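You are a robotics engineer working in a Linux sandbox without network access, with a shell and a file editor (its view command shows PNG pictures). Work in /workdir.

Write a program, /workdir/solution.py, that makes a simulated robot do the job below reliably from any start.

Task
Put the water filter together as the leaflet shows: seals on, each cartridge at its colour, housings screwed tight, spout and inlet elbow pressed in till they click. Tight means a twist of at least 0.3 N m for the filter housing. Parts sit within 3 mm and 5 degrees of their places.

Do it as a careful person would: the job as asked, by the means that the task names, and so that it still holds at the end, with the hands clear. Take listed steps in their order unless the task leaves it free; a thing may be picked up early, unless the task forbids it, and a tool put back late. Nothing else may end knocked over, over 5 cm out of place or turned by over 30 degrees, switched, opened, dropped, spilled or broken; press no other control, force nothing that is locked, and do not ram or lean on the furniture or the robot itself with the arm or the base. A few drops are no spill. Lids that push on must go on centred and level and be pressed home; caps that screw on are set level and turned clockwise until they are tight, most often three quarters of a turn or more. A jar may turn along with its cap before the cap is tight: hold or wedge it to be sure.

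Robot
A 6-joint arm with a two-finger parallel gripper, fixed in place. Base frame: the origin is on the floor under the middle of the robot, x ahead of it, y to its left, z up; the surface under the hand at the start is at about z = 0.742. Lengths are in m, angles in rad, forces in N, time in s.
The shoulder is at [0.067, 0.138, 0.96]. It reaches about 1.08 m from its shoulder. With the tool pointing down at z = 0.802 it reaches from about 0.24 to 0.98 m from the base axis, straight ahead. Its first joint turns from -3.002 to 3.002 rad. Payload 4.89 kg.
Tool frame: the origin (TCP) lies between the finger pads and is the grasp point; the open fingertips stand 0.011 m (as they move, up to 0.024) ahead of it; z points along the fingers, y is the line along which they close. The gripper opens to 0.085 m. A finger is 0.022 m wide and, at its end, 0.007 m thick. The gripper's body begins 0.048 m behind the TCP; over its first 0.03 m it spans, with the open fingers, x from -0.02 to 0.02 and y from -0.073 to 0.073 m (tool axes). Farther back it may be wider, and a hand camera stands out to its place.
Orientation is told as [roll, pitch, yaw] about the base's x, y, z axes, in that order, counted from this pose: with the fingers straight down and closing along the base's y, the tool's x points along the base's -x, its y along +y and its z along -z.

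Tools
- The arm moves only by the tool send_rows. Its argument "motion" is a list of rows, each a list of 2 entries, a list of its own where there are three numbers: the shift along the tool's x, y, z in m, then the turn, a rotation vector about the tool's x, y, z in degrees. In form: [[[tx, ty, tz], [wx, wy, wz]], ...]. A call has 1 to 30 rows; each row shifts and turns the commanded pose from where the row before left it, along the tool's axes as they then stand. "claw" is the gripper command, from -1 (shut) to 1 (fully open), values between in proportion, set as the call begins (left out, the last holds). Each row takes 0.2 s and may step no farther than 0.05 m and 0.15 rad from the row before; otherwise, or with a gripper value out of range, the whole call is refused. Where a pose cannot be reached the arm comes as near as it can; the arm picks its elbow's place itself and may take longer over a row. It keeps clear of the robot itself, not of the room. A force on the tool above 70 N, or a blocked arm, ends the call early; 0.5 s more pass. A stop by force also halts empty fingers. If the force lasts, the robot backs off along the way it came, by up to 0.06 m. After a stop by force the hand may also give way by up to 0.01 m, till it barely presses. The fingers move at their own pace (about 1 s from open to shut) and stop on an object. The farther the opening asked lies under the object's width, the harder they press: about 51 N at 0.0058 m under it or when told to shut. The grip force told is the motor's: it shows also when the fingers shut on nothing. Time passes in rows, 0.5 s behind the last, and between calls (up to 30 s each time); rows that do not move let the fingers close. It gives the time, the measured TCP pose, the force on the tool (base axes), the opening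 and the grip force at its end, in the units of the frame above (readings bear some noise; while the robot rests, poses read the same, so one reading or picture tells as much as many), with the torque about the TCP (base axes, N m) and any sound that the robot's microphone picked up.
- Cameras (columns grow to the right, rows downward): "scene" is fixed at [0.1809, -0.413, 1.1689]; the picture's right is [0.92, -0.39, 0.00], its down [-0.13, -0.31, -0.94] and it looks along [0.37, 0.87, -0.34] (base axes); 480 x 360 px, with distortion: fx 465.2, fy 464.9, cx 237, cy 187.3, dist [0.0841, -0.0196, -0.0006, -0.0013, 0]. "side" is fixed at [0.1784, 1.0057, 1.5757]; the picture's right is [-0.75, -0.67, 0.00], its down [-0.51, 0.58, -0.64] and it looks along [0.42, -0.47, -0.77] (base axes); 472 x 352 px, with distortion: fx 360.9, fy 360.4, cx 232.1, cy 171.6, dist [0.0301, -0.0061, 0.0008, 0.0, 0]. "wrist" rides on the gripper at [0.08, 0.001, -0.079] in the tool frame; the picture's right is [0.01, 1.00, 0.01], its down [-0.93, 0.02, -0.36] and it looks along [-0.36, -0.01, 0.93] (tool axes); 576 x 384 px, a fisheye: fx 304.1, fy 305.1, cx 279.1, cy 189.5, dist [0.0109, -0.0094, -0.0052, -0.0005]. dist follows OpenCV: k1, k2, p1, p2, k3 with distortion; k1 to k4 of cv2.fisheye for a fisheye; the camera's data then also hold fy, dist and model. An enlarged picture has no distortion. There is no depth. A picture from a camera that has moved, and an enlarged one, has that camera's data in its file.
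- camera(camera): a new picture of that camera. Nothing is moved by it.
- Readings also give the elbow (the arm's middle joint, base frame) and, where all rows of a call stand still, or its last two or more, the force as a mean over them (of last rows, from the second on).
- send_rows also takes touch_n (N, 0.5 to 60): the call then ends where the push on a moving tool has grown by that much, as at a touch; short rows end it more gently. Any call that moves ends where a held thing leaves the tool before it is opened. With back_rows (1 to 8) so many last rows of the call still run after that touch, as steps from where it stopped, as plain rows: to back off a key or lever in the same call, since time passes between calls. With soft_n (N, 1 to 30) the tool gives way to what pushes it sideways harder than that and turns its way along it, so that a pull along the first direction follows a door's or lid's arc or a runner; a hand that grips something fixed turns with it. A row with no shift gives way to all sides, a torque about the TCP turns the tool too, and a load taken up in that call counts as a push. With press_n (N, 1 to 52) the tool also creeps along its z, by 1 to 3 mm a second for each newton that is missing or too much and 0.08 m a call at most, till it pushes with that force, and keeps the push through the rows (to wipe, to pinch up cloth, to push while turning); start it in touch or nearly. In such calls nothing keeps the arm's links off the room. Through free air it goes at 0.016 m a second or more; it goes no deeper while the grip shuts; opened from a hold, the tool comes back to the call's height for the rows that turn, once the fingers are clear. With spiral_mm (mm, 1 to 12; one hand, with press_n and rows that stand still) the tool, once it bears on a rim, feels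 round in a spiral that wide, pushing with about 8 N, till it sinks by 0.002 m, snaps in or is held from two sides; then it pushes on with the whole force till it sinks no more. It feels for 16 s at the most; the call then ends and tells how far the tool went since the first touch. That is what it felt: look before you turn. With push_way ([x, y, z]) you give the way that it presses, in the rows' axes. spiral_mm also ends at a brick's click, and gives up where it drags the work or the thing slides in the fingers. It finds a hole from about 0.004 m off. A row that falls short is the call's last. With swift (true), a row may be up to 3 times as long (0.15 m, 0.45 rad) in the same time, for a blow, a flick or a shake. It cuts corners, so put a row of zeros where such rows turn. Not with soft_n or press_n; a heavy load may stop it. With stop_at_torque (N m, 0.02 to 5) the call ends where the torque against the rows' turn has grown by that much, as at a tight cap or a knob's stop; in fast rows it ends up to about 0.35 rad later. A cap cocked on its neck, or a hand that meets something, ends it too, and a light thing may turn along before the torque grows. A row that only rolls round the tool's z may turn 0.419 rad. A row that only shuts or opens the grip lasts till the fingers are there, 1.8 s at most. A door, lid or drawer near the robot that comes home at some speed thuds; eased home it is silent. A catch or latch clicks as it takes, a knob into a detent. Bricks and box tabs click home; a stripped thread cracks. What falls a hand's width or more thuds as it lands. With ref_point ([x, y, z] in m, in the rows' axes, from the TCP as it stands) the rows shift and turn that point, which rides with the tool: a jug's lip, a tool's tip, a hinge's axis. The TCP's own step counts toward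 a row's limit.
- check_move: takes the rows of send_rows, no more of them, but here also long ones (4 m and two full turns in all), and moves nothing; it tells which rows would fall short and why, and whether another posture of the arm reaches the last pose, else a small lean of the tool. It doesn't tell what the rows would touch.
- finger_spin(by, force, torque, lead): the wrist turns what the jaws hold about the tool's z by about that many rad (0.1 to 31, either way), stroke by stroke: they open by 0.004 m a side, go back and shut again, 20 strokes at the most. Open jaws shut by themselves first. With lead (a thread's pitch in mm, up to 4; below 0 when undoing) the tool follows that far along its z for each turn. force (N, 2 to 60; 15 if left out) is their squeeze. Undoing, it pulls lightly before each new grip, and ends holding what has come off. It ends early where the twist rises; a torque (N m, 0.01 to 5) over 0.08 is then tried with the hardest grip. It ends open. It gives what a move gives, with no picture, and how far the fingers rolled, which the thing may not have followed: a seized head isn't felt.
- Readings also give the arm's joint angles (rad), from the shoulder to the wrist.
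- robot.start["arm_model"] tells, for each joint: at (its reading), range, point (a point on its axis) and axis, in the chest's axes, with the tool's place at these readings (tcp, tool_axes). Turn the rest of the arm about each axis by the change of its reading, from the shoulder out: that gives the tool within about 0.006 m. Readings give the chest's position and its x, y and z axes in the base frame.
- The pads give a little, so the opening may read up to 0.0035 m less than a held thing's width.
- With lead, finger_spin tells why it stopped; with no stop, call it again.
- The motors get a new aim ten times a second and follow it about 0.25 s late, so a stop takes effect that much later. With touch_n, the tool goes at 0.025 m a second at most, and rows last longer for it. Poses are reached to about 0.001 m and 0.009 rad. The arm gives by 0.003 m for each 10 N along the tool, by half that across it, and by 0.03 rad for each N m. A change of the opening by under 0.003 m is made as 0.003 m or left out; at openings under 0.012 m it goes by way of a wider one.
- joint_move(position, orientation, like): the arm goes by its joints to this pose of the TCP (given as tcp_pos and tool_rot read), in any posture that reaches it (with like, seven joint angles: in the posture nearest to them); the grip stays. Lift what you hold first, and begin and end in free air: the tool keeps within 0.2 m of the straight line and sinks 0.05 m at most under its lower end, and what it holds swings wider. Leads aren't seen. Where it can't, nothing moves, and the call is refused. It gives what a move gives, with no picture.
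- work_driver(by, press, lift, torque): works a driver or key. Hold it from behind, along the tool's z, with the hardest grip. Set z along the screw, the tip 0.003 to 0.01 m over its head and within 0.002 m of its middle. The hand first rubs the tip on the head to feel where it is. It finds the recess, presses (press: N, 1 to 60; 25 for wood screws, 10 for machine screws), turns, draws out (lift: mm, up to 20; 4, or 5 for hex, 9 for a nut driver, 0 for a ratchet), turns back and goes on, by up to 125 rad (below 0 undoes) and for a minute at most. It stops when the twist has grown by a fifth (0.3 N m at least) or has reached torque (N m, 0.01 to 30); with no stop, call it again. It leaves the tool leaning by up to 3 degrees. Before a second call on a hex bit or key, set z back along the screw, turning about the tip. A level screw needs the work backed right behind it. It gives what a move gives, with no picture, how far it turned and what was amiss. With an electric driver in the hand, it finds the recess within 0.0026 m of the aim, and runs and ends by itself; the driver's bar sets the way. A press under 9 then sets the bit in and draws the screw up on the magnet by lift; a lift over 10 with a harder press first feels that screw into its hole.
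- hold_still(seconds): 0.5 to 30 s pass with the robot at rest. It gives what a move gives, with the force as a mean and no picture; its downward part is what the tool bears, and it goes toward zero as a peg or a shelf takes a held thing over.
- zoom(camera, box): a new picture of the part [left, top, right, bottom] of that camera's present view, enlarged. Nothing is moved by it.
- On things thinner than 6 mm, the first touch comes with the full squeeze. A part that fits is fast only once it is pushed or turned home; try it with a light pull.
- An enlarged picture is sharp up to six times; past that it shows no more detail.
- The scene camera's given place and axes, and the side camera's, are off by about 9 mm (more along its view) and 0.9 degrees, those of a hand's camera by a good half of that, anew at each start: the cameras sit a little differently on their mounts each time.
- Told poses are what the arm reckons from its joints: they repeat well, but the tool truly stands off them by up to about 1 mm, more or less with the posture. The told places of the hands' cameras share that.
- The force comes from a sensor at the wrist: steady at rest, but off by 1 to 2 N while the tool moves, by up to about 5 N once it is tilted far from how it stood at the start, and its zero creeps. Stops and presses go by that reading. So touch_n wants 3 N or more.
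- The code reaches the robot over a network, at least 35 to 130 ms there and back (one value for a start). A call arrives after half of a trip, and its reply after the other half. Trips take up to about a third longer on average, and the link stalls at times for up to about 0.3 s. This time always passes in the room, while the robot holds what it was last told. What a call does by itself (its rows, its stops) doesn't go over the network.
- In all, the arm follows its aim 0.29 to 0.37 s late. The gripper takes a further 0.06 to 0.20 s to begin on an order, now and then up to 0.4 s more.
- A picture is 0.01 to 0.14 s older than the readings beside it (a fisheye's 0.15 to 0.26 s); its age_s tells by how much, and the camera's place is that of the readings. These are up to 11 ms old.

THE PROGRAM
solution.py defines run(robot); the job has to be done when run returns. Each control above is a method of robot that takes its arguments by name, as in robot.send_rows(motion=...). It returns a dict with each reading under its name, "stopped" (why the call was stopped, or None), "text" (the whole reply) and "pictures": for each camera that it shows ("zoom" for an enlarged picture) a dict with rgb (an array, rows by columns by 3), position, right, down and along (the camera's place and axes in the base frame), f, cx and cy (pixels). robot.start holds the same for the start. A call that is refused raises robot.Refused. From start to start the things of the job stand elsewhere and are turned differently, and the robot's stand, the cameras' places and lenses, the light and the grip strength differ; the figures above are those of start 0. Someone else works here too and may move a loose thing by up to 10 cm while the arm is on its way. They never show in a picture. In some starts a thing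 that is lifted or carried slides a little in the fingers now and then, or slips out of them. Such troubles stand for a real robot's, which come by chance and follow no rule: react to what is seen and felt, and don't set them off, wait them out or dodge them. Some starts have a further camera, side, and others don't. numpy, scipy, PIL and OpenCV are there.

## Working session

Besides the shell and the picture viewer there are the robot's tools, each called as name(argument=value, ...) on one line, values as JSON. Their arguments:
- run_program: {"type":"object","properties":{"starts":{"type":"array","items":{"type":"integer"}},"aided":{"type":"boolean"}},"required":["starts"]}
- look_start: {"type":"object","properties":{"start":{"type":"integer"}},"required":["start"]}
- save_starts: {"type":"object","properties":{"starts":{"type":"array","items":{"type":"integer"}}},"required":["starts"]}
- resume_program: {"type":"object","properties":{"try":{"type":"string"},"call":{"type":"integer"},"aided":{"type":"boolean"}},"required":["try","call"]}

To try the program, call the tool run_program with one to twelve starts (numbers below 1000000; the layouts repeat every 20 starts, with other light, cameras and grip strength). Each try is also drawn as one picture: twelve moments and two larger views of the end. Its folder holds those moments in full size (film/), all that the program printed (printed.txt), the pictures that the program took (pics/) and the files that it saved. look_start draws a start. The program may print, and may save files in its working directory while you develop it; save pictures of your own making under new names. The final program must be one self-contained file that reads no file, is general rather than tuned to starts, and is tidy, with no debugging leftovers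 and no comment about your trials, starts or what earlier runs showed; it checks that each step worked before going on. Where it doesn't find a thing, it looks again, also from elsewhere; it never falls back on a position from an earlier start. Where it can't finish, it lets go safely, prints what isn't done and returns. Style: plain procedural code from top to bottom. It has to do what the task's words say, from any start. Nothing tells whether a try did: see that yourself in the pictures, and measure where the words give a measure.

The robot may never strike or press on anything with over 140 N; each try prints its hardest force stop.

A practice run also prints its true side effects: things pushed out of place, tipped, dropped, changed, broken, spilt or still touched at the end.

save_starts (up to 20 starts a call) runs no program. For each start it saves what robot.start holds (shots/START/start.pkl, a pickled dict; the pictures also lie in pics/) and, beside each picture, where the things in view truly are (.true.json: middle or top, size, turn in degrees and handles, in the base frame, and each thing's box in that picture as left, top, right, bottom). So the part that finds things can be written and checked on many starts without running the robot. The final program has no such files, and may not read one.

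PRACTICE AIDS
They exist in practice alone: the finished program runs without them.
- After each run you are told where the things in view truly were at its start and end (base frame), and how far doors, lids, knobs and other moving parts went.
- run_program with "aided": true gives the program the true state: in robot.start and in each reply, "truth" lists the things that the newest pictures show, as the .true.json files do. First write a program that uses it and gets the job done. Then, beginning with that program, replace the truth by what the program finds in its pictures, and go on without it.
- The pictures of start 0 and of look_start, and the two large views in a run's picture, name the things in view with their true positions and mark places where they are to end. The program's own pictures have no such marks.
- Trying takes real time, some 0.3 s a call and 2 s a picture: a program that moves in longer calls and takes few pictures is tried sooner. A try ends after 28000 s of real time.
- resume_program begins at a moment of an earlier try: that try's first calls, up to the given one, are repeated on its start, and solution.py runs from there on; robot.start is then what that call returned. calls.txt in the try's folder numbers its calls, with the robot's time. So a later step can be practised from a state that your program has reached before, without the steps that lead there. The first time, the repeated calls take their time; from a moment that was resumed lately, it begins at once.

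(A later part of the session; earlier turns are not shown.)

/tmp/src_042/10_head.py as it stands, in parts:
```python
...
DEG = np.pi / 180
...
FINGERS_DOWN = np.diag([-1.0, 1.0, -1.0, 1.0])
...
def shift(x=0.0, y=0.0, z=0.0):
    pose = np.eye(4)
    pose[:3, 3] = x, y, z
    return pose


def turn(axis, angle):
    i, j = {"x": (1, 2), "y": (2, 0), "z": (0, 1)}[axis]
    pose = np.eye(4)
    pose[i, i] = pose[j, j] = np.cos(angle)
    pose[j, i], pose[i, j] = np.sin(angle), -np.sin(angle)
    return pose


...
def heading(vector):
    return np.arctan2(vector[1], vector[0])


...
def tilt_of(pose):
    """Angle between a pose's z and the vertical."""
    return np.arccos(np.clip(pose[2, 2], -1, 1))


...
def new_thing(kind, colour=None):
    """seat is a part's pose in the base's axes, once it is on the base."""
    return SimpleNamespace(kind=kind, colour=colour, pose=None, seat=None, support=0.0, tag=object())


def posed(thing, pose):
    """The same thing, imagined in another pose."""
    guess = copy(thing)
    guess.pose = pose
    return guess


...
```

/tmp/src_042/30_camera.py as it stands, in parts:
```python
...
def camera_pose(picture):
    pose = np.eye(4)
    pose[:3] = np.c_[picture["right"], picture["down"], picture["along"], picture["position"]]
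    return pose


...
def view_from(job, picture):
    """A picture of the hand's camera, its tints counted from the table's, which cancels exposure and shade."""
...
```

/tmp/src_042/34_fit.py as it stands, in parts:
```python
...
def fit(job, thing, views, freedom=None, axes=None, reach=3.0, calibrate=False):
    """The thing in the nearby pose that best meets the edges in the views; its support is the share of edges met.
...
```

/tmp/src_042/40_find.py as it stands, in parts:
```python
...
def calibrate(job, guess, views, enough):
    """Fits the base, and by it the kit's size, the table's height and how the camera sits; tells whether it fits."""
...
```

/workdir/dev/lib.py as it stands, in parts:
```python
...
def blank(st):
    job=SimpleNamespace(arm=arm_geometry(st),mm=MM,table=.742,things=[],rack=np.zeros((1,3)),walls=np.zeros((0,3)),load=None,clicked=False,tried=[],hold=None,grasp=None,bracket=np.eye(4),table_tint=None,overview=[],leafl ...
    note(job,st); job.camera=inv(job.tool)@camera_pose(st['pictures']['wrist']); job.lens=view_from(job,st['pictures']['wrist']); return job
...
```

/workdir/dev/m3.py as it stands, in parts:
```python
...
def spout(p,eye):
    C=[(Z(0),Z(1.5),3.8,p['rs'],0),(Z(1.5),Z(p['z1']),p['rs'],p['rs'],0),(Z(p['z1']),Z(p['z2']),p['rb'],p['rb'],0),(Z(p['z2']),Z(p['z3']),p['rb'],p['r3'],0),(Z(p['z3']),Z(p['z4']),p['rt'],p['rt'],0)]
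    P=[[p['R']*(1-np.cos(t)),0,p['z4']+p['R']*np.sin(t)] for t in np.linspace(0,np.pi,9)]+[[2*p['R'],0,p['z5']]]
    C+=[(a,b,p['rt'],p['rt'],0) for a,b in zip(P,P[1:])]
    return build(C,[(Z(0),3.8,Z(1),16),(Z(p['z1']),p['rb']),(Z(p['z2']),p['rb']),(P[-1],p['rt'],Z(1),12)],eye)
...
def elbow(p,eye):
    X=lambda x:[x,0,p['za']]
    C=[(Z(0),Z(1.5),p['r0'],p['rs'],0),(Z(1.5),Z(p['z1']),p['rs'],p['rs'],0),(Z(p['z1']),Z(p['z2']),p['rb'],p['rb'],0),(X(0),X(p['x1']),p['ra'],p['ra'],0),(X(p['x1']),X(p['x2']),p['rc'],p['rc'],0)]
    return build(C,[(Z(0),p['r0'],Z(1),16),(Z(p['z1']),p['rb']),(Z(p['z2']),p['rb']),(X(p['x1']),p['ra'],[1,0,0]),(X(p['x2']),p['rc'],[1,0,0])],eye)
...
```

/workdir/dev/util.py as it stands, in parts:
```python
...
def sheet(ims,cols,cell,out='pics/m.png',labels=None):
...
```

View /workdir/runs/043_start5010/film.png

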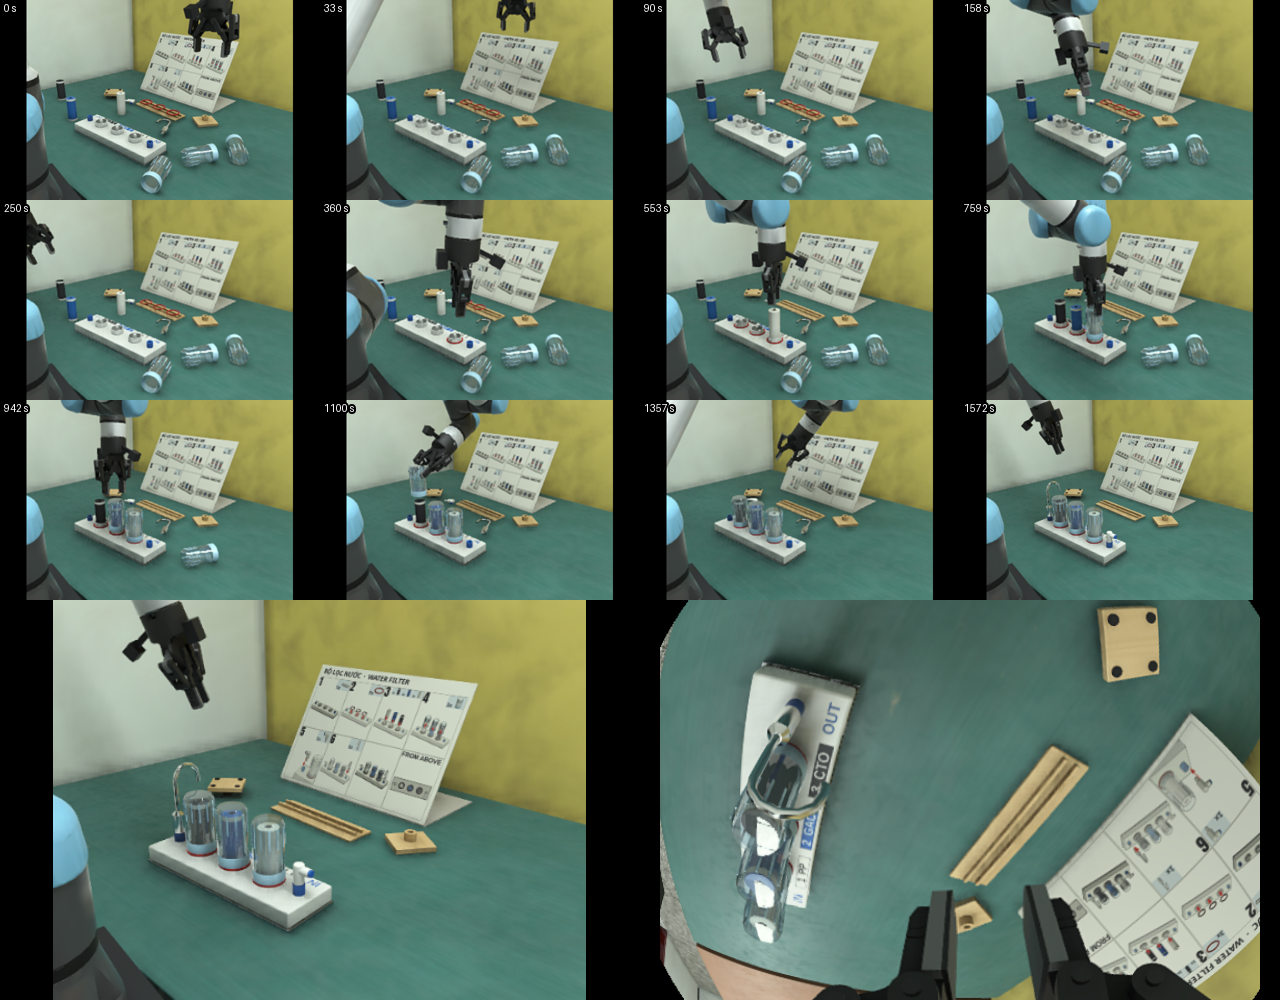

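View /workdir/runs/043_start5012/film.png

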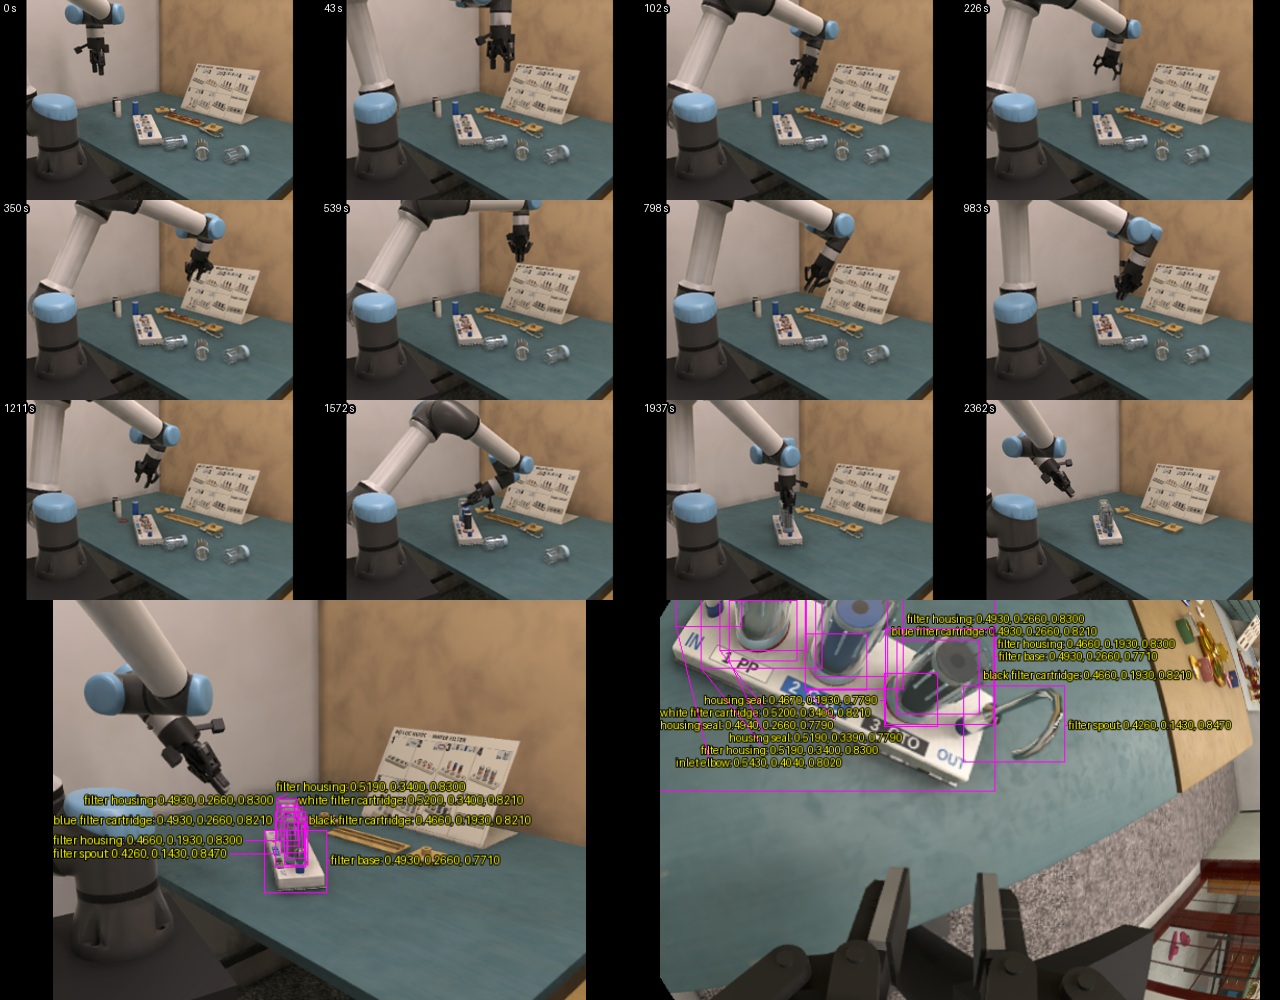

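```bash
cd /workdir && python - <<'E'
import numpy as np
# base(x,y,z,turn), seals, cartridges(white,blue,black), housings, spout(x,y,z,turn), elbow(x,y,z,turn)
D={5000:([.572,.522,.771,-95],[[.565,.437,.781],[.572,.522,.781],[.58,.607,.781]],[[.579,.606,.826],[.572,.522,.826],[.565,.438,.826]],[[.579,.607,.836],[.572,.522,.836],[.565,.438,.836]],[.537,.375,.854,-96],[.585,.68,.806,-94]),
5002:([.625,-.007,.771,-83],[[.626,-.007,.78],[.636,-.092,.78],[.615,.077,.78]],[[.615,.077,.826],[.625,-.007,.826],[.636,-.092,.826]],[[.635,-.092,.835],[.614,.077,.835],[.625,-.007,.835]],[.621,-.159,.854,-83],[.605,.15,.805,-82]),
5004:([.669,.186,.765,106],[[.647,.265,.774],[.691,.106,.774],[.669,.186,.774]],[[.692,.107,.819],[.669,.187,.819],[.647,.266,.819]],[[.691,.106,.828],[.646,.266,.828],[.669,.186,.828]],[.651,.333,.846,106],[.71,.037,.799,104]),
5005:([.377,-.457,.762,130],[[.432,-.525,.772],[.378,-.458,.772],[.322,-.391,.772]],[[.433,-.525,.819],[.377,-.457,.819],[.321,-.391,.819]],[[.377,-.457,.828],[.321,-.39,.828],[.433,-.524,.828]],[.296,-.324,.847,129],[.482,-.582,.797,130]),
5007:([.328,-.527,.765,-119],[[.29,-.596,.774],[.328,-.527,.774],[.367,-.459,.774]],[[.367,-.459,.817],[.328,-.527,.816],[.29,-.595,.817]],[[.29,-.596,.825],[.328,-.527,.825],[.367,-.459,.825]],[.242,-.639,.842,-118],[.4,-.399,.797,-120]),
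5008:([.502,.068,.767,-68],[[.502,.067,.776],[.472,.144,.776],[.533,-.009,.776]],[[.472,.144,.82],[.502,.068,.82],[.532,-.008,.82]],[[.502,.068,.829],[.472,.143,.829],[.532,-.008,.829]],[.534,-.073,.847,-70],[.446,.209,.8,-68]),
5011:([.436,-.057,.77,-171],[[.437,-.058,.779],[.356,-.07,.779],[.518,-.045,.779]],[[.518,-.044,.824],[.437,-.058,.824],[.356,-.071,.823]],[[.517,-.044,.832],[.436,-.057,.832],[.355,-.07,.832]],[.291,-.058,.85,-173],[.587,-.033,.803,-171]),
5012:([.493,.266,.771,-110],[[.467,.193,.779],[.494,.266,.779],[.519,.339,.779]],[[.52,.34,.821],[.493,.266,.821],[.466,.193,.821]],[[.493,.266,.83],[.466,.193,.83],[.519,.34,.83]],[.426,.143,.847,-109],[.543,.404,.802,-111]),
5014:([.681,-.08,.772,-121],[[.68,-.081,.781],[.639,-.152,.781],[.723,-.009,.781]],[[.723,-.01,.825],[.681,-.081,.825],[.639,-.151,.825]],[[.681,-.08,.834],[.639,-.151,.834],[.723,-.009,.834]],[.587,-.195,.852,-118],[.759,.052,.805,-121])}
for s,(b,se,ca,ho,sp,el) in D.items():
    a=np.radians(b[3]); R=np.array([[np.cos(a),-np.sin(a),0],[np.sin(a),np.cos(a),0],[0,0,1]])
    L=lambda p:(np.array(p)[...,:3]-b[:3])@R*1000
    h=L(ho); h=h[np.argsort(h[:,0])]; k=(h[2,0]-h[0,0])/170
    off=max(np.linalg.norm((lambda q:q[np.argsort(q[:,0])])(L(g))[:,:2]-np.c_[[-85*k,0,85*k],[0,0,0]],axis=1).max() for g in (se,ca,ho))
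    print(s,'size %.2f'%k,'worst off %.1f mm'%off,'heights/size',[round(float(L(g)[:,2].max()/k),1) for g in (se,ca,ho)],'spout',np.round(L(sp)/k,1),sp[3]-b[3],'elbow',np.round(L(el)/k,1),el[3]-b[3])
E
ls runs/043_start5010 runs/043_start5010/film | head -40; ls runs/043_start5010/pics | tail -4; cat src/*.py | cmp - solution.py && echo unchanged
```

```text
5000 size 1.00 worst off 0.8 mm heights/size [10.0, 55.1, 65.2] spout [149.9 -22.1  83.2] -1 elbow [-158.9   -0.8   35.1] 1
5002 size 1.00 worst off 1.0 mm heights/size [9.0, 54.9, 63.9] spout [150.1 -22.5  82.9] 0 elbow [-158.    -0.7   33.9] 1
5004 size 0.98 worst off 1.3 mm heights/size [9.2, 55.2, 64.4] spout [149.6 -23.7  82.8] 0 elbow [-158.1    1.7   34.8] -2
5005 size 1.03 worst off 1.6 mm heights/size [9.7, 55.5, 64.2] spout [149.9 -22.8  82.7] -1 elbow [-1.589e+02 -1.000e-01  3.410e+01] 0
5007 size 0.92 worst off 1.2 mm heights/size [9.7, 56.3, 64.9] spout [151.1 -22.6  83.3] 1 elbow [-158.9    1.    34.6] -1
5008 size 0.96 worst off 1.8 mm heights/size [9.4, 55.5, 64.9] spout [149.3 -24.2  83.7] -2 elbow [-158.7    0.9   34.5] 0
5011 size 0.97 worst off 1.6 mm heights/size [9.3, 56.0, 64.2] spout [148.6 -22.5  82.9] -2 elbow [-1.584e+02 -1.000e-01  3.420e+01] 0
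5012 size 0.92 worst off 1.0 mm heights/size [8.7, 54.4, 64.2] spout [150.7 -22.7  82.7] 1 elbow [-159.7   -0.2   33.7] -1
5014 size 0.97 worst off 1.4 mm heights/size [9.3, 54.6, 63.9] spout [151.5 -22.   82.4] 3 elbow [-158.    -1.2   34. ] 0
runs/043_start5010:
calls.txt
film
film.png
pics
printed.txt
solution.py

runs/043_start5010/film:
00_0s.png
01_33s.png
02_90s.png
03_158s.png
04_250s.png
05_360s.png
06_553s.png
07_759s.png
08_942s.png
09_1100s.png
10_1357s.png
11_1572s.png
974_zoom.json
974_zoom.png
978_zoom.json
978_zoom.png
unchanged
```

```bash
cd /workdir && python - <<'E'
import cv2,numpy as np
a=[cv2.imread(f'runs/043_start5010/film/{n}') for n in ('00_0s.png','11_1572s.png')]
print(a[0].shape)
h,w=a[0].shape[:2]
cv2.imwrite('pics/holder5010.png',np.hstack([cv2.resize(i[int(.36*h):int(.62*h),int(.2*w):int(.46*w)],None,fx=4.5,fy=4.5,interpolation=cv2.INTER_CUBIC) for i in a]))
E
head -3 runs/043_start5012/calls.txt | cut -c1-200; grep -n -i "left the tool" runs/043_start5012/calls.txt | cut -c1-200; ls runs/043_start5012/pics | wc -l; ls runs/043_start5012/pics | grep png | head -200 | tr '\n' ' ' | cut -c1-3000; sed -n 1,30p dev/pv.py
```

```text
(400, 640, 3)
1 0.1 s check_move
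2 2.9 s send_rows
3 4.0 s hold_still
542
000_scene.png 000_side.png 000_wrist.png 004_wrist.png 007_wrist.png 011_wrist.png 016_wrist.png 022_wrist.png 026_wrist.png 031_wrist.png 036_wrist.png 041_wrist.png 046_wrist.png 050_wrist.png 055_wrist.png 060_wrist.png 065_zoom.png 071_zoom.png 075_zoom.png 081_zoom.png 086_zoom.png 091_zoom.png 096_zoom.png 1005_zoom.png 100_zoom.png 1014_wrist.png 1031_zoom.png 1035_zoom.png 1036_wrist.png 1041_zoom.png 1055_wrist.png 105_zoom.png 1071_zoom.png 1075_zoom.png 1076_wrist.png 1082_zoom.png 1092_wrist.png 1109_zoom.png 110_zoom.png 1113_zoom.png 1114_wrist.png 1118_zoom.png 1129_wrist.png 114_zoom.png 1173_zoom.png 1177_zoom.png 1189_zoom.png 1193_zoom.png 1194_wrist.png 1199_zoom.png 119_zoom.png 1209_wrist.png 123_zoom.png 1253_zoom.png 1257_zoom.png 1268_zoom.png 1272_zoom.png 1273_wrist.png 1279_zoom.png 128_zoom.png 1293_wrist.png 132_zoom.png 1333_zoom.png 1337_zoom.png 1348_zoom.png 1352_zoom.png 1356_zoom.png 1357_wrist.png 1362_zoom.png 1378_zoom.png 137_zoom.png 1382_zoom.png 1386_zoom.png 1392_zoom.png 1408_zoom.png 1412_zoom.png 1416_zoom.png 141_zoom.png 1420_zoom.png 1424_zoom.png 1428_zoom.png 1432_zoom.png 1437_zoom.png 1438_wrist.png 1445_zoom.png 1455_wrist.png 1464_zoom.png 1468_zoom.png 146_zoom.png 1482_zoom.png 1486_zoom.png 1497_zoom.png 1501_zoom.png 1506_zoom.png 150_zoom.png 1510_zoom.png 1514_zoom.png 1515_wrist.png 1523_zoom.png 1536_wrist.png 1544_zoom.png 1548_zoom.png 155_zoom.png 1562_zoom.png 1567_zoom.png 159_zoom.png 163_zoom.png 168_zoom.png 172_zoom.png 177_zoom.png 181_zoom.png 185_zoom.png 190_zoom.png 194_zoom.png 198_zoom.png 202_zoom.png 207_zoom.png 211_zoom.png 216_zoom.png 220_zoom.png 225_zoom.png 229_zoom.png 233_zoom.png 234_wrist.png 239_zoom.png 249_wrist.png 251_zoom.png 270_zoom.png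 275_zoom.png 279_zoom.png 283_zoom.png 287_zoom.png 288_wrist.png 296_zoom.png 306_wrist.png 308_zoom.png 327_zoom.png 331_zoom.png 336_zoom.png 340_zoom.png 344_zoom.png 345_wrist.png 351_zoom.png 372_zoom.png 376_zoom.png 381_zoom.png 385_zoom.png 389_zoom.png 393_zoom.png 395_wrist.png 399_wrist.png 405_wrist.png 409_wrist.png 413_wrist.png 417_wrist.png 421_wrist.png 425_wrist.png 429_wrist.png 434_wrist.png 438_wrist.png 442_wrist.png 446_zoom.png 450_zoom.png 451_wrist.png 458_zoom.png 473_zoom.png 478_zoom.png 480_wrist.png 484_wrist.png 488_wrist.png 492_wrist.png 496_wrist.png 500_wrist.png 504_wrist.png 509_wrist.png 513_wrist.png 517_wrist.png 521_wrist.png 525_wrist.png 529_zoom.png 534_zoom.png 540_zoom.png 551_wrist.png 553_zoom.png 562_zoom.png 566_zoom.png 570_zoom.png 574_zoom.png 578_zoom.png 582_zoom.png 586_zoom.png 590_zoom.png 591_wrist.png 596_zoom.png 614_zoom.png 618_zoom.png 621_wrist.png 625_wrist.png 629_wrist.png 634_wrist.png 
import sys,pickle,glob; sys.path.insert(0,'dev')
from util import *
ims=[];L=[]
for a in sys.argv[3:]:
    run,ns=a.split(':'); R=pickle.load(open(glob.glob(f'runs/{run}*')[0]+'/views.pkl','rb'))
    for n in ns.split(','):
        lo,hi=(list(map(int,n.split('-')))*2)[:2]
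        for r in R:
            if lo<=r[0]<=hi: ims.append(cv2.imdecode(r[1]['rgb'],1)); L.append(f'{run[-4:]} c{r[0]}')
sheet(ims,int(sys.argv[1]),int(sys.argv[2]),labels=L)
```

View /workdir/pics/holder5010.png

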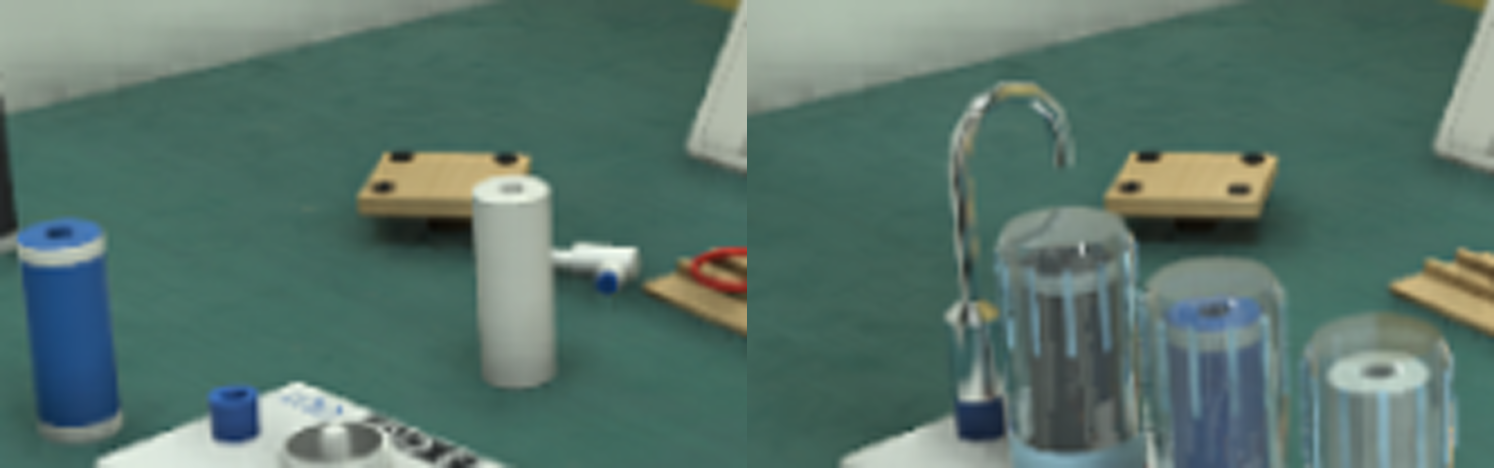

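```bash
cd /workdir && python - <<'E'
import sys,glob,os; sys.path.insert(0,'dev')
from util import *
fs=sorted(glob.glob('runs/043_start5012/pics/*_zoom.png'),key=lambda f:int(os.path.basename(f).split('_')[0]))
fs=[f for f in fs if 340<=int(os.path.basename(f).split('_')[0])<=960]
print([os.path.basename(f).split('_')[0] for f in fs])
sheet([cv2.imread(f) for f in fs],9,170,labels=[os.path.basename(f).split('_')[0] for f in fs])
E
awk '$1>=345 && $1<=780 {printf "%s:%s ", $1, substr($4,1,4)}' runs/043_start5012/calls.txt | sed 's/[0-9]*:chec //g; s/[0-9]*:hold //g' | cut -c1-3500
```

```text
['340', '344', '351', '372', '376', '381', '385', '389', '393', '446', '450', '458', '473', '478', '529', '534', '540', '553', '562', '566', '570', '574', '578', '582', '586', '590', '596', '614', '618', '671', '675', '679', '683', '687', '691', '696', '700', '704', '719', '727', '732', '736', '740', '744', '748', '752', '756', '770', '774', '781', '793', '812', '816', '820', '826', '830', '834', '838', '842', '846', '850', '854', '907', '911', '917', '929', '950', '954', '958']
345:zoom 347:send 349:zoom 351:send 353:zoom 354:send 355:came 357:send 359:came 362:send 364:came 366:send 368:came 370:send 372:came 374:send 376:came 378:send 380:came 382:send 384:came 386:send 388:came 390:send 392:came 394:send 396:came 398:send 400:came 402:send 404:zoom 406:send 408:zoom 409:came 411:send 412:send 414:zoom 415:send 416:send 417:send 418:send 419:send 420:send 422:send 423:send 424:send 425:send 427:send 429:zoom 431:send 433:zoom 434:send 435:came 437:send 439:came 441:send 443:came 445:send 447:came 449:send 451:came 453:send 455:came 457:send 459:came 461:send 463:came 465:send 467:came 469:send 471:came 473:send 475:came 477:send 479:came 481:send 483:zoom 485:send 487:zoom 489:send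 490:send 491:send 493:zoom 494:send 495:send 496:send 497:send 498:send 499:send 500:send 502:send 504:came 506:zoom 508:send 509:send 510:send 512:send 514:zoom 516:send 518:zoom 520:send 522:zoom 524:send 526:zoom 528:send 530:zoom 532:send 534:zoom 536:send 538:zoom 540:send 542:zoom 543:came 545:send 547:zoom 548:send 549:send 550:send 551:send 552:send 553:send 554:send 555:send 556:send 558:send 559:send 560:send 561:send 563:send 565:zoom 567:send 569:zoom 570:send 571:came 573:send 575:came 577:send 579:came 582:send 584:came 586:send 588:came 590:send 592:came 594:send 596:came 598:send 600:came 602:send 604:came 606:send 608:came 610:send 612:came 614:send 616:came 618:send 620:zoom 622:send 624:zoom 626:send 628:zoom 630:send 632:zoom 634:send 636:zoom 638:send 640:zoom 642:send 644:zoom 646:send 648:zoom 650:send 652:zoom 653:send 654:send 655:send 656:send 657:send 658:send 659:send 660:send 661:send 663:send 665:came 667:zoom 669:send 670:send 671:send 673:send 675:zoom 677:send 679:zoom 681:send 683:zoom 685:send 687:zoom 689:send 691:zoom 693:send 695:zoom 697:send 699:zoom 701:send 703:zoom 704:came 706:send 707:send 708:send 709:send 710:send 711:send 712:send 714:send 716:zoom 718:send 720:zoom 722:send 723:send 724:send 725:send 727:zoom 728:send 729:send 730:send 731:send 732:send 733:send 735:send 737:came 739:zoom 740:send 741:send 742:send 743:send 745:send 746:send 747:send 748:send 750:send 751:send 752:send 753:send 755:send 757:zoom 759:send 761:zoom 763:send 765:zoom 767:send 769:send 771:zoom 773:send 775:zoom 777:send 779:zoom 
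```

View /workdir/pics/m.png

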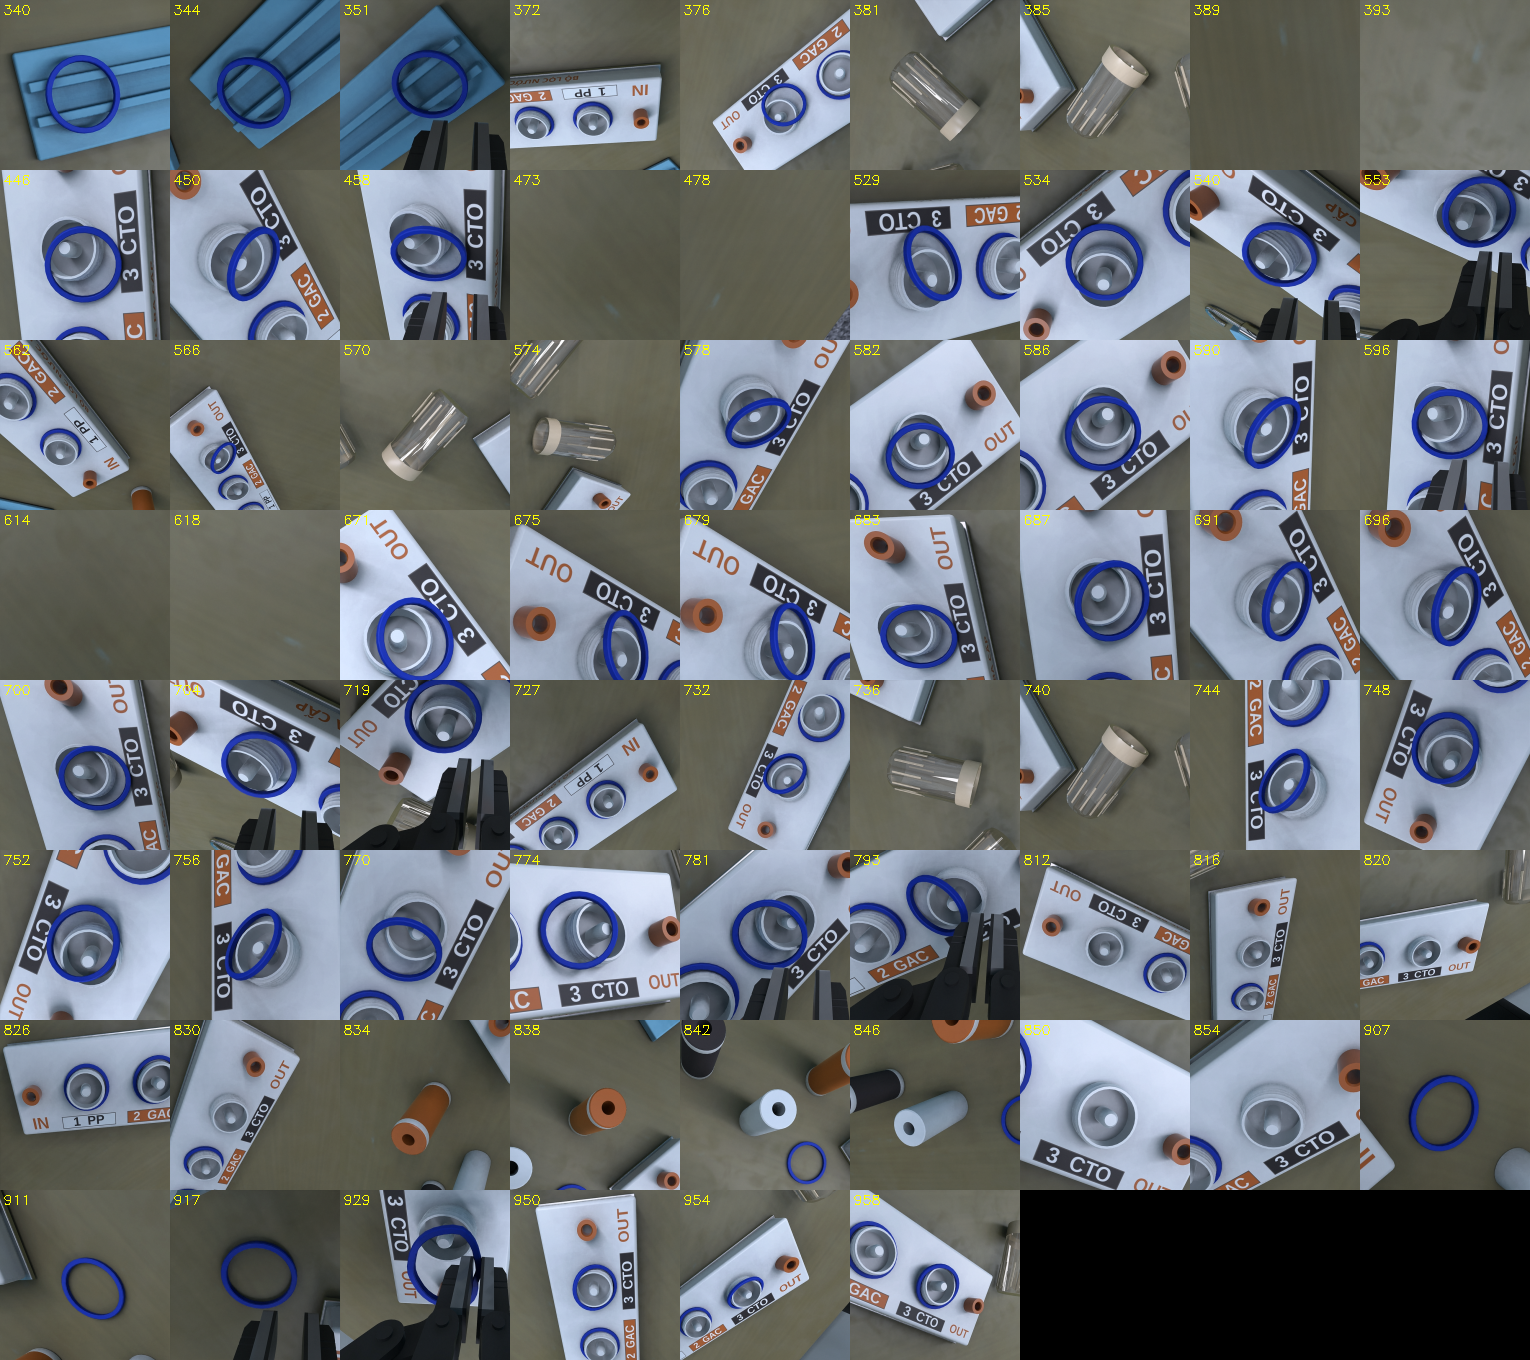

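```bash
cd /workdir && cat runs/043_start5012/pics/458_zoom.json | tr -d ' \n' | cut -c1-600; echo; cat runs/043_start5012/pics/000_wrist.json | tr -d ' \n' | cut -c1-600; echo; cat dev/lib.py | cut -c1-220; cat dev/x_res.py | cut -c1-220; cat dev/wrap.py | cut -c1-200 | head -90
```

```text
{"position":[0.3634,0.1604,0.928],"right":[-0.8979,0.3339,-0.2868],"down":[0.211,0.8983,0.3853],"along":[0.3864,0.2854,-0.877],"f":835.6,"cx":471.5,"cy":236.1,"age_s":0.215}

{"position":[0.2353,0.4011,1.1074],"right":[-0.0739,0.9973,-0.0004],"down":[0.9022,0.0671,0.426],"along":[0.4249,0.0311,-0.9047],"f":329.5,"cx":297.0,"cy":189.0,"fy":330.6,"dist":[-0.0062,-0.0319,-0.0046,-0.0009],"model":"fisheye","age_s":0.212}

import glob,sys,pickle,time
sys.path.insert(0,'dev')
from util import *
exec(compile(''.join(open(f).read() for f in sorted(glob.glob('src/*.py'))),'/tmp/all.py','exec'))
open('/tmp/all.py','w').write(''.join(open(f).read() for f in sorted(glob.glob('src/*.py'))))
def blank(st):
    job=SimpleNamespace(arm=arm_geometry(st),mm=MM,table=.742,things=[],rack=np.zeros((1,3)),walls=np.zeros((0,3)),load=None,clicked=False,tried=[],hold=None,grasp=None,bracket=np.eye(4),table_tint=None,overview=[],leafl
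    note(job,st); job.camera=inv(job.tool)@camera_pose(st['pictures']['wrist']); job.lens=view_from(job,st['pictures']['wrist']); return job
def dataset(s):
    D=pickle.load(open(glob.glob(f'runs/0[12][09]_start{s}/data.pkl')[-1],'rb')); job=blank(D['start'])
    def mk(raw): note(job,{'text':'',**raw[1]}); return view_from(job,raw[0])
    D['mk']=mk; return job,D
def calibrated(s):
    job,D=dataset(s); V=[D['mk'](r) for r in D['survey']]; f=f'/tmp/cal{s}.pkl'
    B=[t for t in D['truth'] if t['name']=='filter base'][0]
    base=posed(new_thing('base'),shift(*B['centre'][:2],.778)@turn('z',B['yaw']*DEG)); job.things=[base]; job.base=base
    if not os.path.exists(f):
        C=[D['mk'](r) for r in D['base']]
        for W,reach in ((V,12),(C,8),(C,1)): base.pose,sup=fit(job,base,W,(30,30,30,0,0,.2),reach=reach,calibrate=True)
        pickle.dump((base.pose,job.mm,job.bracket),open(f,'wb'))
    base.pose,job.mm,job.bracket=pickle.load(open(f,'rb')); job.table=base.pose[2,3]-36*job.mm; job.overview=V
    T=np.vstack([v.tint[::3,::3].reshape(-1,3) for v in V]); job.white=np.median(T[T[:,2]>np.percentile(T[:,2],97)],0)
    return job,D,V
def drawn(job,v,g,z=1,pad=25,col=(255,0,255)):
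    u=project(job,v,on_part(job,g.pose,outline(g.kind,apply(inv(g.pose),eye_of(job,v)[:3,3])/job.mm,g.pose[2,:3])[:,:3]))
    im=cv2.resize(v.rgb.astype(np.uint8),None,fx=z,fy=z); dots(im,u*z+(z-1)/2,col,.8)
    u=project(job,v,on_part(job,g.pose,CORNERS[g.kind])); h=int((np.ptp(u,axis=0).max()+2*pad)*z); return cv2.getRectSubPix(im,(h,h),tuple((u.min(0)+u.max(0))*z/2))
def replay(run,n=None,tag=''):
    """job state saved at or before call n of a run, and a function view(n)"""
    d=glob.glob(f'runs/{run}*')[0]; F=sorted(glob.glob(d+f'/state_*{tag}.pkl')); f=[f for f in F if n is None or int(f.split('_')[-2])<=n][-1]
    job=SimpleNamespace(**pickle.load(open(f,'rb'))); job.file=f; job.tried=getattr(job,'tried',[]); job.arm.limits[2]=.3,2.76; job.arm.limits[4]=.4,2.5; R={r[0]:r for r in pickle.load(open(d+'/views.pkl','rb'))}; job.ov
    def view(k):
        _,pic,rd,tr=R[k]; j=copy(job); note(j,{'text':'',**rd}); v=view_from(j,{**pic,'rgb':cv2.imdecode(pic['rgb'],1)}); v.truth=tr; v.n=k; return v
    job.lens=view(min(R)); view.all=sorted(R); view.after=lambda n,c:[view(k) for k in view.all if k>n and view.all.index(k)<[i for i,q in enumerate(view.all) if q>n][0]+c]
    return job,view
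def fresh(run):
    """job as at the start of a run, with the first tour's views"""
    job,view=replay(run); n=int(open(glob.glob(f'runs/{run}*')[0]+'/log.txt').readline().split()[1][1:])
    job.mm,job.table,job.bracket,job.table_tint,job.load=MM,.742,np.eye(4),None,None; job.leaflet=job.rack=np.zeros((1,3)); job.random=np.random.default_rng(0)
    for t in job.things: t.pose=t.seat=None
    R=pickle.load(open(glob.glob(f'runs/{run}*')[0]+'/views.pkl','rb'))[0]; view_from(job,{**R[1],'rgb':cv2.imdecode(R[1]['rgb'],1)})
    job.overview=[view(k) for k in view.all[1:] if k<=n]; map_walls(job,job.overview); view.n=n
    return job,view
def marked(job,v,g):
    """outline points: green where an edge was met, magenta where not"""
    m=showing(job,v,g); e,_=seen_outline(job,g,v); u=project(job,v,on_part(job,g.pose,e[:,:3])); im=v.rgb.astype(np.uint8).copy(); dots(im,u[sampled(m,u)>.99],(255,0,255),1)
    k=match_edges(job,g,v,m,.7,0)
    if k:
        u=project(job,v,on_part(job,g.pose,k.points)); ok=abs(((u-k.seen)*k.normal).sum(1))/k.per_mm<max(.6,1/k.per_mm); dots(im,u[ok],(0,255,0),1)
    return im
def seat_of(job,kind,i=0):
    x,h,a={'seal':(NECK_X[i],.5,0),'cartridge':(NECK_X[i],0,0),'housing':(NECK_X[i],5,0),'elbow':(PORT_X['elbow'],2,180),'spout':(PORT_X['spout'],2,-90)}[kind]
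    return shift(x*job.mm,0,h*job.mm)@turn('z',a*DEG)
def tell(th,m):
    return 'inf' if m[1] is None else '%.1f(w%.0f h%.0f lean %.0f>%.0f)'%(m[0],m[1].width*1e3,1e3*apply(m[1].pose,[0,0,.015])[2],*(tilt_of(p@m[1].pose@FINGERS_DOWN)/DEG for p in (th.pose,m[2])))
def plan(job,th,seat):
    t=time.time(); m=move_to_seat(job,th,seat); s=tell(th,m)
    if m[0]>6:
        try:
            a=move_aside(job,th,seat); s+=' aside '+tell(th,a); p=a[2]
            if th.kind in PORT_X: p=laid_at(job,th.kind,p@turn('z',-np.arctan(p[2,0]/p[2,1])),middle_of(job,posed(th,p))[:2])
            s+=' then '+tell(posed(th,p),move_to_seat(job,posed(th,p),seat))
        except RuntimeError: s+=' STUCK'
    return s+' %.0fs'%(time.time()-t)
import glob
def _resume(run_,n,tag,kinds=None,labels=None,count=99):
    global study_base,survey,install
    def study_base(job):
        d=pickle.load(open(glob.glob(f'/workdir/runs/{run_}/state_{n:04d}_{tag}.pkl')[0],'rb'))
        for k in('reading','tool','joints'): d.pop(k)
        vars(job).update(d); job.done=[t for t in job.things if t.seat is not None]; job.seats={id(t):t.seat for t in job.done}
        for t in job.done: t.seat=None
        l=[l for l in open(f'/workdir/runs/{run_}/log.txt') if ' mm ' in l][0]
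        return eval(l[l.index("('"):l.index("')")+2])
    survey=lambda job:None; i0=install; left=[count]
    def install(job,th,seat):
        if id(th) in job.seats: th.seat=job.seats[id(th)]; return
        if left[0]==0: raise _Stop('count')
        left[0]-=1; i0(job,th,seat)
_run1=run
def run(robot):
    robot.start={**pickle.load(open('/workdir/shots/0/start.pkl','rb')),**robot.hold_still(seconds=.5),'pictures':{**pickle.load(open('/workdir/shots/0/start.pkl','rb'))['pictures'],**robot.camera(camera='wrist')['pictur
    _run1(robot)


# ======================= development wrapper (not part of the final program)
import pickle,time,traceback,sys
_T0=time.time(); _S=SimpleNamespace(job=None,n=0,views=[],truth=[])
_ALL=open('all.txt','w',buffering=1); _LOG=open('log.txt','w',buffering=1); _S.limit=9; _S.cap=11000; _S.only=None; _S.mis=[]
class _Stop(BaseException): pass
def _p(*a):
    print('%4.0f'%_S.job.reading['clock'],'c%d'%_S.n,*a,file=_LOG)
def _pose(P): return 'None' if P is None else '(%.1f %.1f %.1f) t%.0f'%(*(P[:3,3]*1000),tilt_of(P)/DEG)
def _err(job,th):
    N={'seal':'housing seal','housing':'filter housing','spout':'filter spout','elbow':'inlet elbow','base':'filter base'}.get(th.kind,f'{th.colour} filter cartridge')
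    T=[t for t in _S.truth if t['name']==N]
    if th.pose is None or not T: return ''
    return 'err'+str(np.round(1000*min((middle_of(job,th)-t['centre'] for t in T),key=norm),1))
class _Robot:
    def __init__(s,r): s.r=r; s.start=r.start; s.Refused=r.Refused
    def __getattr__(s,k):
        def f(**kw):
            if time.time()-_T0>_S.cap: raise _Stop('time cap')
            _S.n+=1; r=getattr(s.r,k)(**kw)
            print(_S.n,k,{a:(len(b) if a=='motion' else np.round(b,2).tolist() if not isinstance(b,str) else b) for a,b in kw.items()},np.round(1000*np.array(r.get('tcp_pos',[0])),1),r.get('ft_force')
            if k in('camera','zoom'): _S.truth=r.get('truth') or []
            h=[l for l in r['text'].split('\n') if 'heard' in l or 'spiral' in l or 'first touch' in l]
            h+=[l[:150] for l in r['text'].split('\n') if 'out of reach' in l or 'fall short' in l]
            if h or r.get('stopped') and 'as was asked' not in r.get('stopped') and 'amount asked' not in r.get('stopped'): _p('   !',h,(r.get('stopped') or '').split('; the comm')[0])
            return r
        return f
def _wrap(name,after=None,before=None):
    f=globals()[name]
    def g(*a,**k):
        b=before(*a,**k) if before else None
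        r=f(*a,**k)
        if after: after(r,b,*a,**k)
        return r
    globals()[name]=g
def _save(tag):
    j=_S.job; d={k:v for k,v in vars(j).items() if k not in('robot','overview','lens')}
    pickle.dump(d,open(f'state_{_S.n:04d}_{tag}.pkl','wb'))
_wrap('begin',lambda r,b,*a:setattr(_S,'job',r))
def _v(r,b,job,pic):
    r.n=_S.n; _S.views.append((_S.n,{k:(cv2.imencode('.jpg',v,[1,96,7,0x111111])[1] if k=='rgb' else v) for k,v in pic.items()},{k:job.reading[k] for k in('tcp_pos','tool_rot','joint angles','opening'
_wrap('view_from',_v)
_wrap('tour',lambda r,b,job,reach:_p('tour',reach,len(r)))
_wrap('study_base',lambda r,b,job:_p('base',_pose(job.base.pose),'mm %.3f'%(job.mm*1000),r,_err(job,job.base)))
_wrap('measure',lambda r,b,job,th,*a:_p('measure',name_of(th),r,'%.2f'%th.support,_pose(th.pose),'moved %.1f'%(1000*norm((th.pose-b)[:3,3])),_err(job,th)),lambda job,th,*a:(_save('measure'),th.pose)[1
_wrap('locate_near',before=lambda job,*a:_p('near'))
_wrap('survey',lambda r,b,job:_p('survey',[(t.kind[:3],round(float(t.support),2)) for t in job.things]),lambda job:_save('survey'))
_wrap('install',before=lambda job,th,seat:(_p('==',name_of(th),'real %.0f'%(time.time()-_T0)),_save('install')))
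def _t(job,th,g): _p('take',name_of(th),'w %.0f cost %.1f tilt %.0f'%(g.width*1000,g.cost,tilt_of(th.pose@g.pose@FINGERS_DOWN)/DEG),'awk %.1f'%awkwardness(job,obstacles(job,th),th.pose,g,.04)); _save(
_wrap('take',lambda r,b,job,th,g:_p('  taken dz %.1f open %.1f'%(1000*(inv(g.pose)@job.grasp)[2,3],1000*job.reading['opening'])),_t)
_wrap('ring_middle',lambda r,b,job:_p('  ring',np.round(r,1),_err(job,job.load)))
_wrap('feel_for_seat',before=lambda job,goal:(_save('hand'),held_pose(job),_p('  in hand',_err(job,job.load),'lean %.0f'%(tilt_of(job.tool@FINGERS_DOWN)/DEG))))
def _side(r,b,v):
    L=sys._getframe(2)
    if L.f_code.co_name=='feel_for_seat':
        L=L.f_locals; _p('   bears',np.round(1000*(L['job'].tool-L['goal']@L['job'].grasp)[:3,3]+UP*RELEASE[L['kind']],1),np.round(L['force'],1),'at',np.round(L['side'][:2],1))
_wrap('unit',_side)
_S.best=0
_wrap('fit',lambda r,b,*a,**k:(setattr(_S,'best',max(_S.best,r.support)),setattr(_S,'last',r)))
_wrap('base_has_moved',lambda r,b,job:_p('  base moved',r,'%.2f'%_S.last.support,_S.last.shown,np.round(1000*(_S.last.pose-b)[:3,3],1)),lambda job:job.base.pose)
_wrap('count_as_seated',before=lambda job,th,seat:_p('  seated',_pose(inv(job.base.pose@seat)@(job.tool@inv(job.grasp) if job.load else th.pose)),job.reading['ft_force']))
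_wrap('push_home',lambda r,b,job,th,top,f:_p('  push',f,'proud %.1f'%(r*1000)))
_wrap('put_aside',before=lambda job,th,seat=None:(_p('aside',name_of(th)),_save('aside')))
_wrap('measure_turn',lambda r,b,job,th,seat:_p('  turn %.1f'%(r/DEG),'%.2f'%th.support),lambda *a:_save('turn'))
_wrap('seat_seal',lambda r,b,job,th:_p('  seal (flat)'))
_wrap('ease_down',lambda r,b,job,th,s:_p('  EASE %.0f'%(s/DEG)))
_wrap('drag_out',lambda r,b,job,th:_p('  DRAG'))
_S.sc=None
def _f(r,b,job,poses,*a,**k):
    if _S.sc is not None: _S.sc+=' [%.1f]'%job.joints[5]*('stop_at_torque' in k)+' %.0f'%(100*r['wrist_torque'][2])
_wrap('screw_stroke',lambda r,b,job:(_p('  screw dz %.1f'%(1000*(job.tool[2,3]-b)),_S.sc),setattr(_S,'sc',None)),lambda job:(setattr(_S,'sc',''),job.tool[2,3])[1])
_wrap('locate_base',lambda r,b,job:_p('  base %.2f'%job.base.support,'moved %.1f %.1fdeg'%(1000*norm((job.base.pose-b)[:3,3]),rotation_vector(inv(b)@job.base.pose)[2]/DEG),_err(job,job.base)),lambda j
_wrap('follow',_f)
def _w(job):
    e=sys.exception(); _p('MISHAP',e,[f.name for f in traceback.extract_tb(e.__traceback__) if f.name!='g'][1:],_pose(job.tool),job.reading['opening'],job.reading['ft_force']); _save('mishap'); _S.mis
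    if len(_S.mis)>=_S.limit: wide_view(job); raise _Stop('mishaps')
_wrap('withdraw',before=_w)
_install=install
def install(job,th,seat):
    if _S.only is None or th.kind in _S.only: _install(job,th,seat)
_run=run
def run(robot):
    try:
        _run(_Robot(robot))
    except _Stop as e: print('dev stop:',e)
    except Exception: traceback.print_exc(file=sys.stdout,limit=-4)
    job=_S.job; _save('end'); pickle.dump(_S.views,open('views.pkl','wb')); print('t %.0f real %.0f cpu %.0f'%(job.reading['clock'],time.time()-_T0,time.process_time()),'mishaps at',_S.mis)
```

```bash
cd /workdir && cat > dev/o5012.py <<'E'
exec(open('dev/lib.py').read())
import json
R='runs/043_start5012/pics/'
st=pickle.load(open('shots/0/start.pkl','rb')); job=blank(st); job.table_tint=None
def V(n):
    f=glob.glob(R+f'{n:03d}_[wz]*.png')[0]; p=json.load(open(f[:-3]+'json')); p['rgb']=cv2.imread(f)[...,::-1].copy()
    job.tool=camera_pose(p)@inv(job.camera) if 'wrist' in f else shift(z=5)@FINGERS_DOWN
    return view_from(job,p)
job.lens=V(4)
base=posed(new_thing('base'),shift(.492,.266,.778)@turn('z',-110*DEG)); job.things=[base]; job.base=base; job.mm=.00092
C=[V(n) for n in (65,71,75,81,86,91,96,100)]
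print(calibrate(job,base,C,.5),job.mm,base.support,job.table)
seal=new_thing('seal'); job.things.append(seal)
home=base.pose@shift(85*job.mm,0,0)
def tellp(g):
    o=inv(home)@g.pose; return '%.2f %s tilt %.0f towards %.0f'%(g.support,np.round(o[:3,3]*1e3,1),tilt_of(o)/DEG,heading(o[:3,2])/DEG)
out={}
for ns in ((446,450),(529,534),(578,582),(586,590),(696,700),(744,748),(770,774)):
    W=[V(n) for n in ns]
    G=[fit(job,posed(seal,home@turn('z',a*DEG)@shift(.006,0,.016)@turn('y',t*DEG)),W,reach=6) for a in range(0,360,45) for t in (-30,30)]
    g=max(G,key=lambda g:g.support); g=fit(job,g,W); print(ns,tellp(g)); out[ns]=g.pose
pickle.dump(({k:v for k,v in vars(job).items() if k!='lens'},out),open('/tmp/o5012.pkl','wb'))
E
python dev/o5012.py 2>&1 | tail -20
```

```text
True 0.0009238055646123658 0.9775988799439972 0.7437757815751543
(446, 450) 0.95 [-11.4  -9.1  11.2] tilt 25 towards -144
(529, 534) 0.86 [-7.1 -9.2  9.8] tilt 27 towards -134
(578, 582) 0.96 [-7.1 -8.8 10.9] tilt 25 towards -129
(586, 590) 0.88 [-7.  -9.2  9.6] tilt 27 towards -133
(696, 700) 0.93 [-6.3 -8.5 11.5] tilt 25 towards -126
(744, 748) 0.97 [-6.3 -7.5 10.9] tilt 25 towards -129
(770, 774) 0.92 [-15.5   1.5  11.5] tilt 27 towards 169
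```

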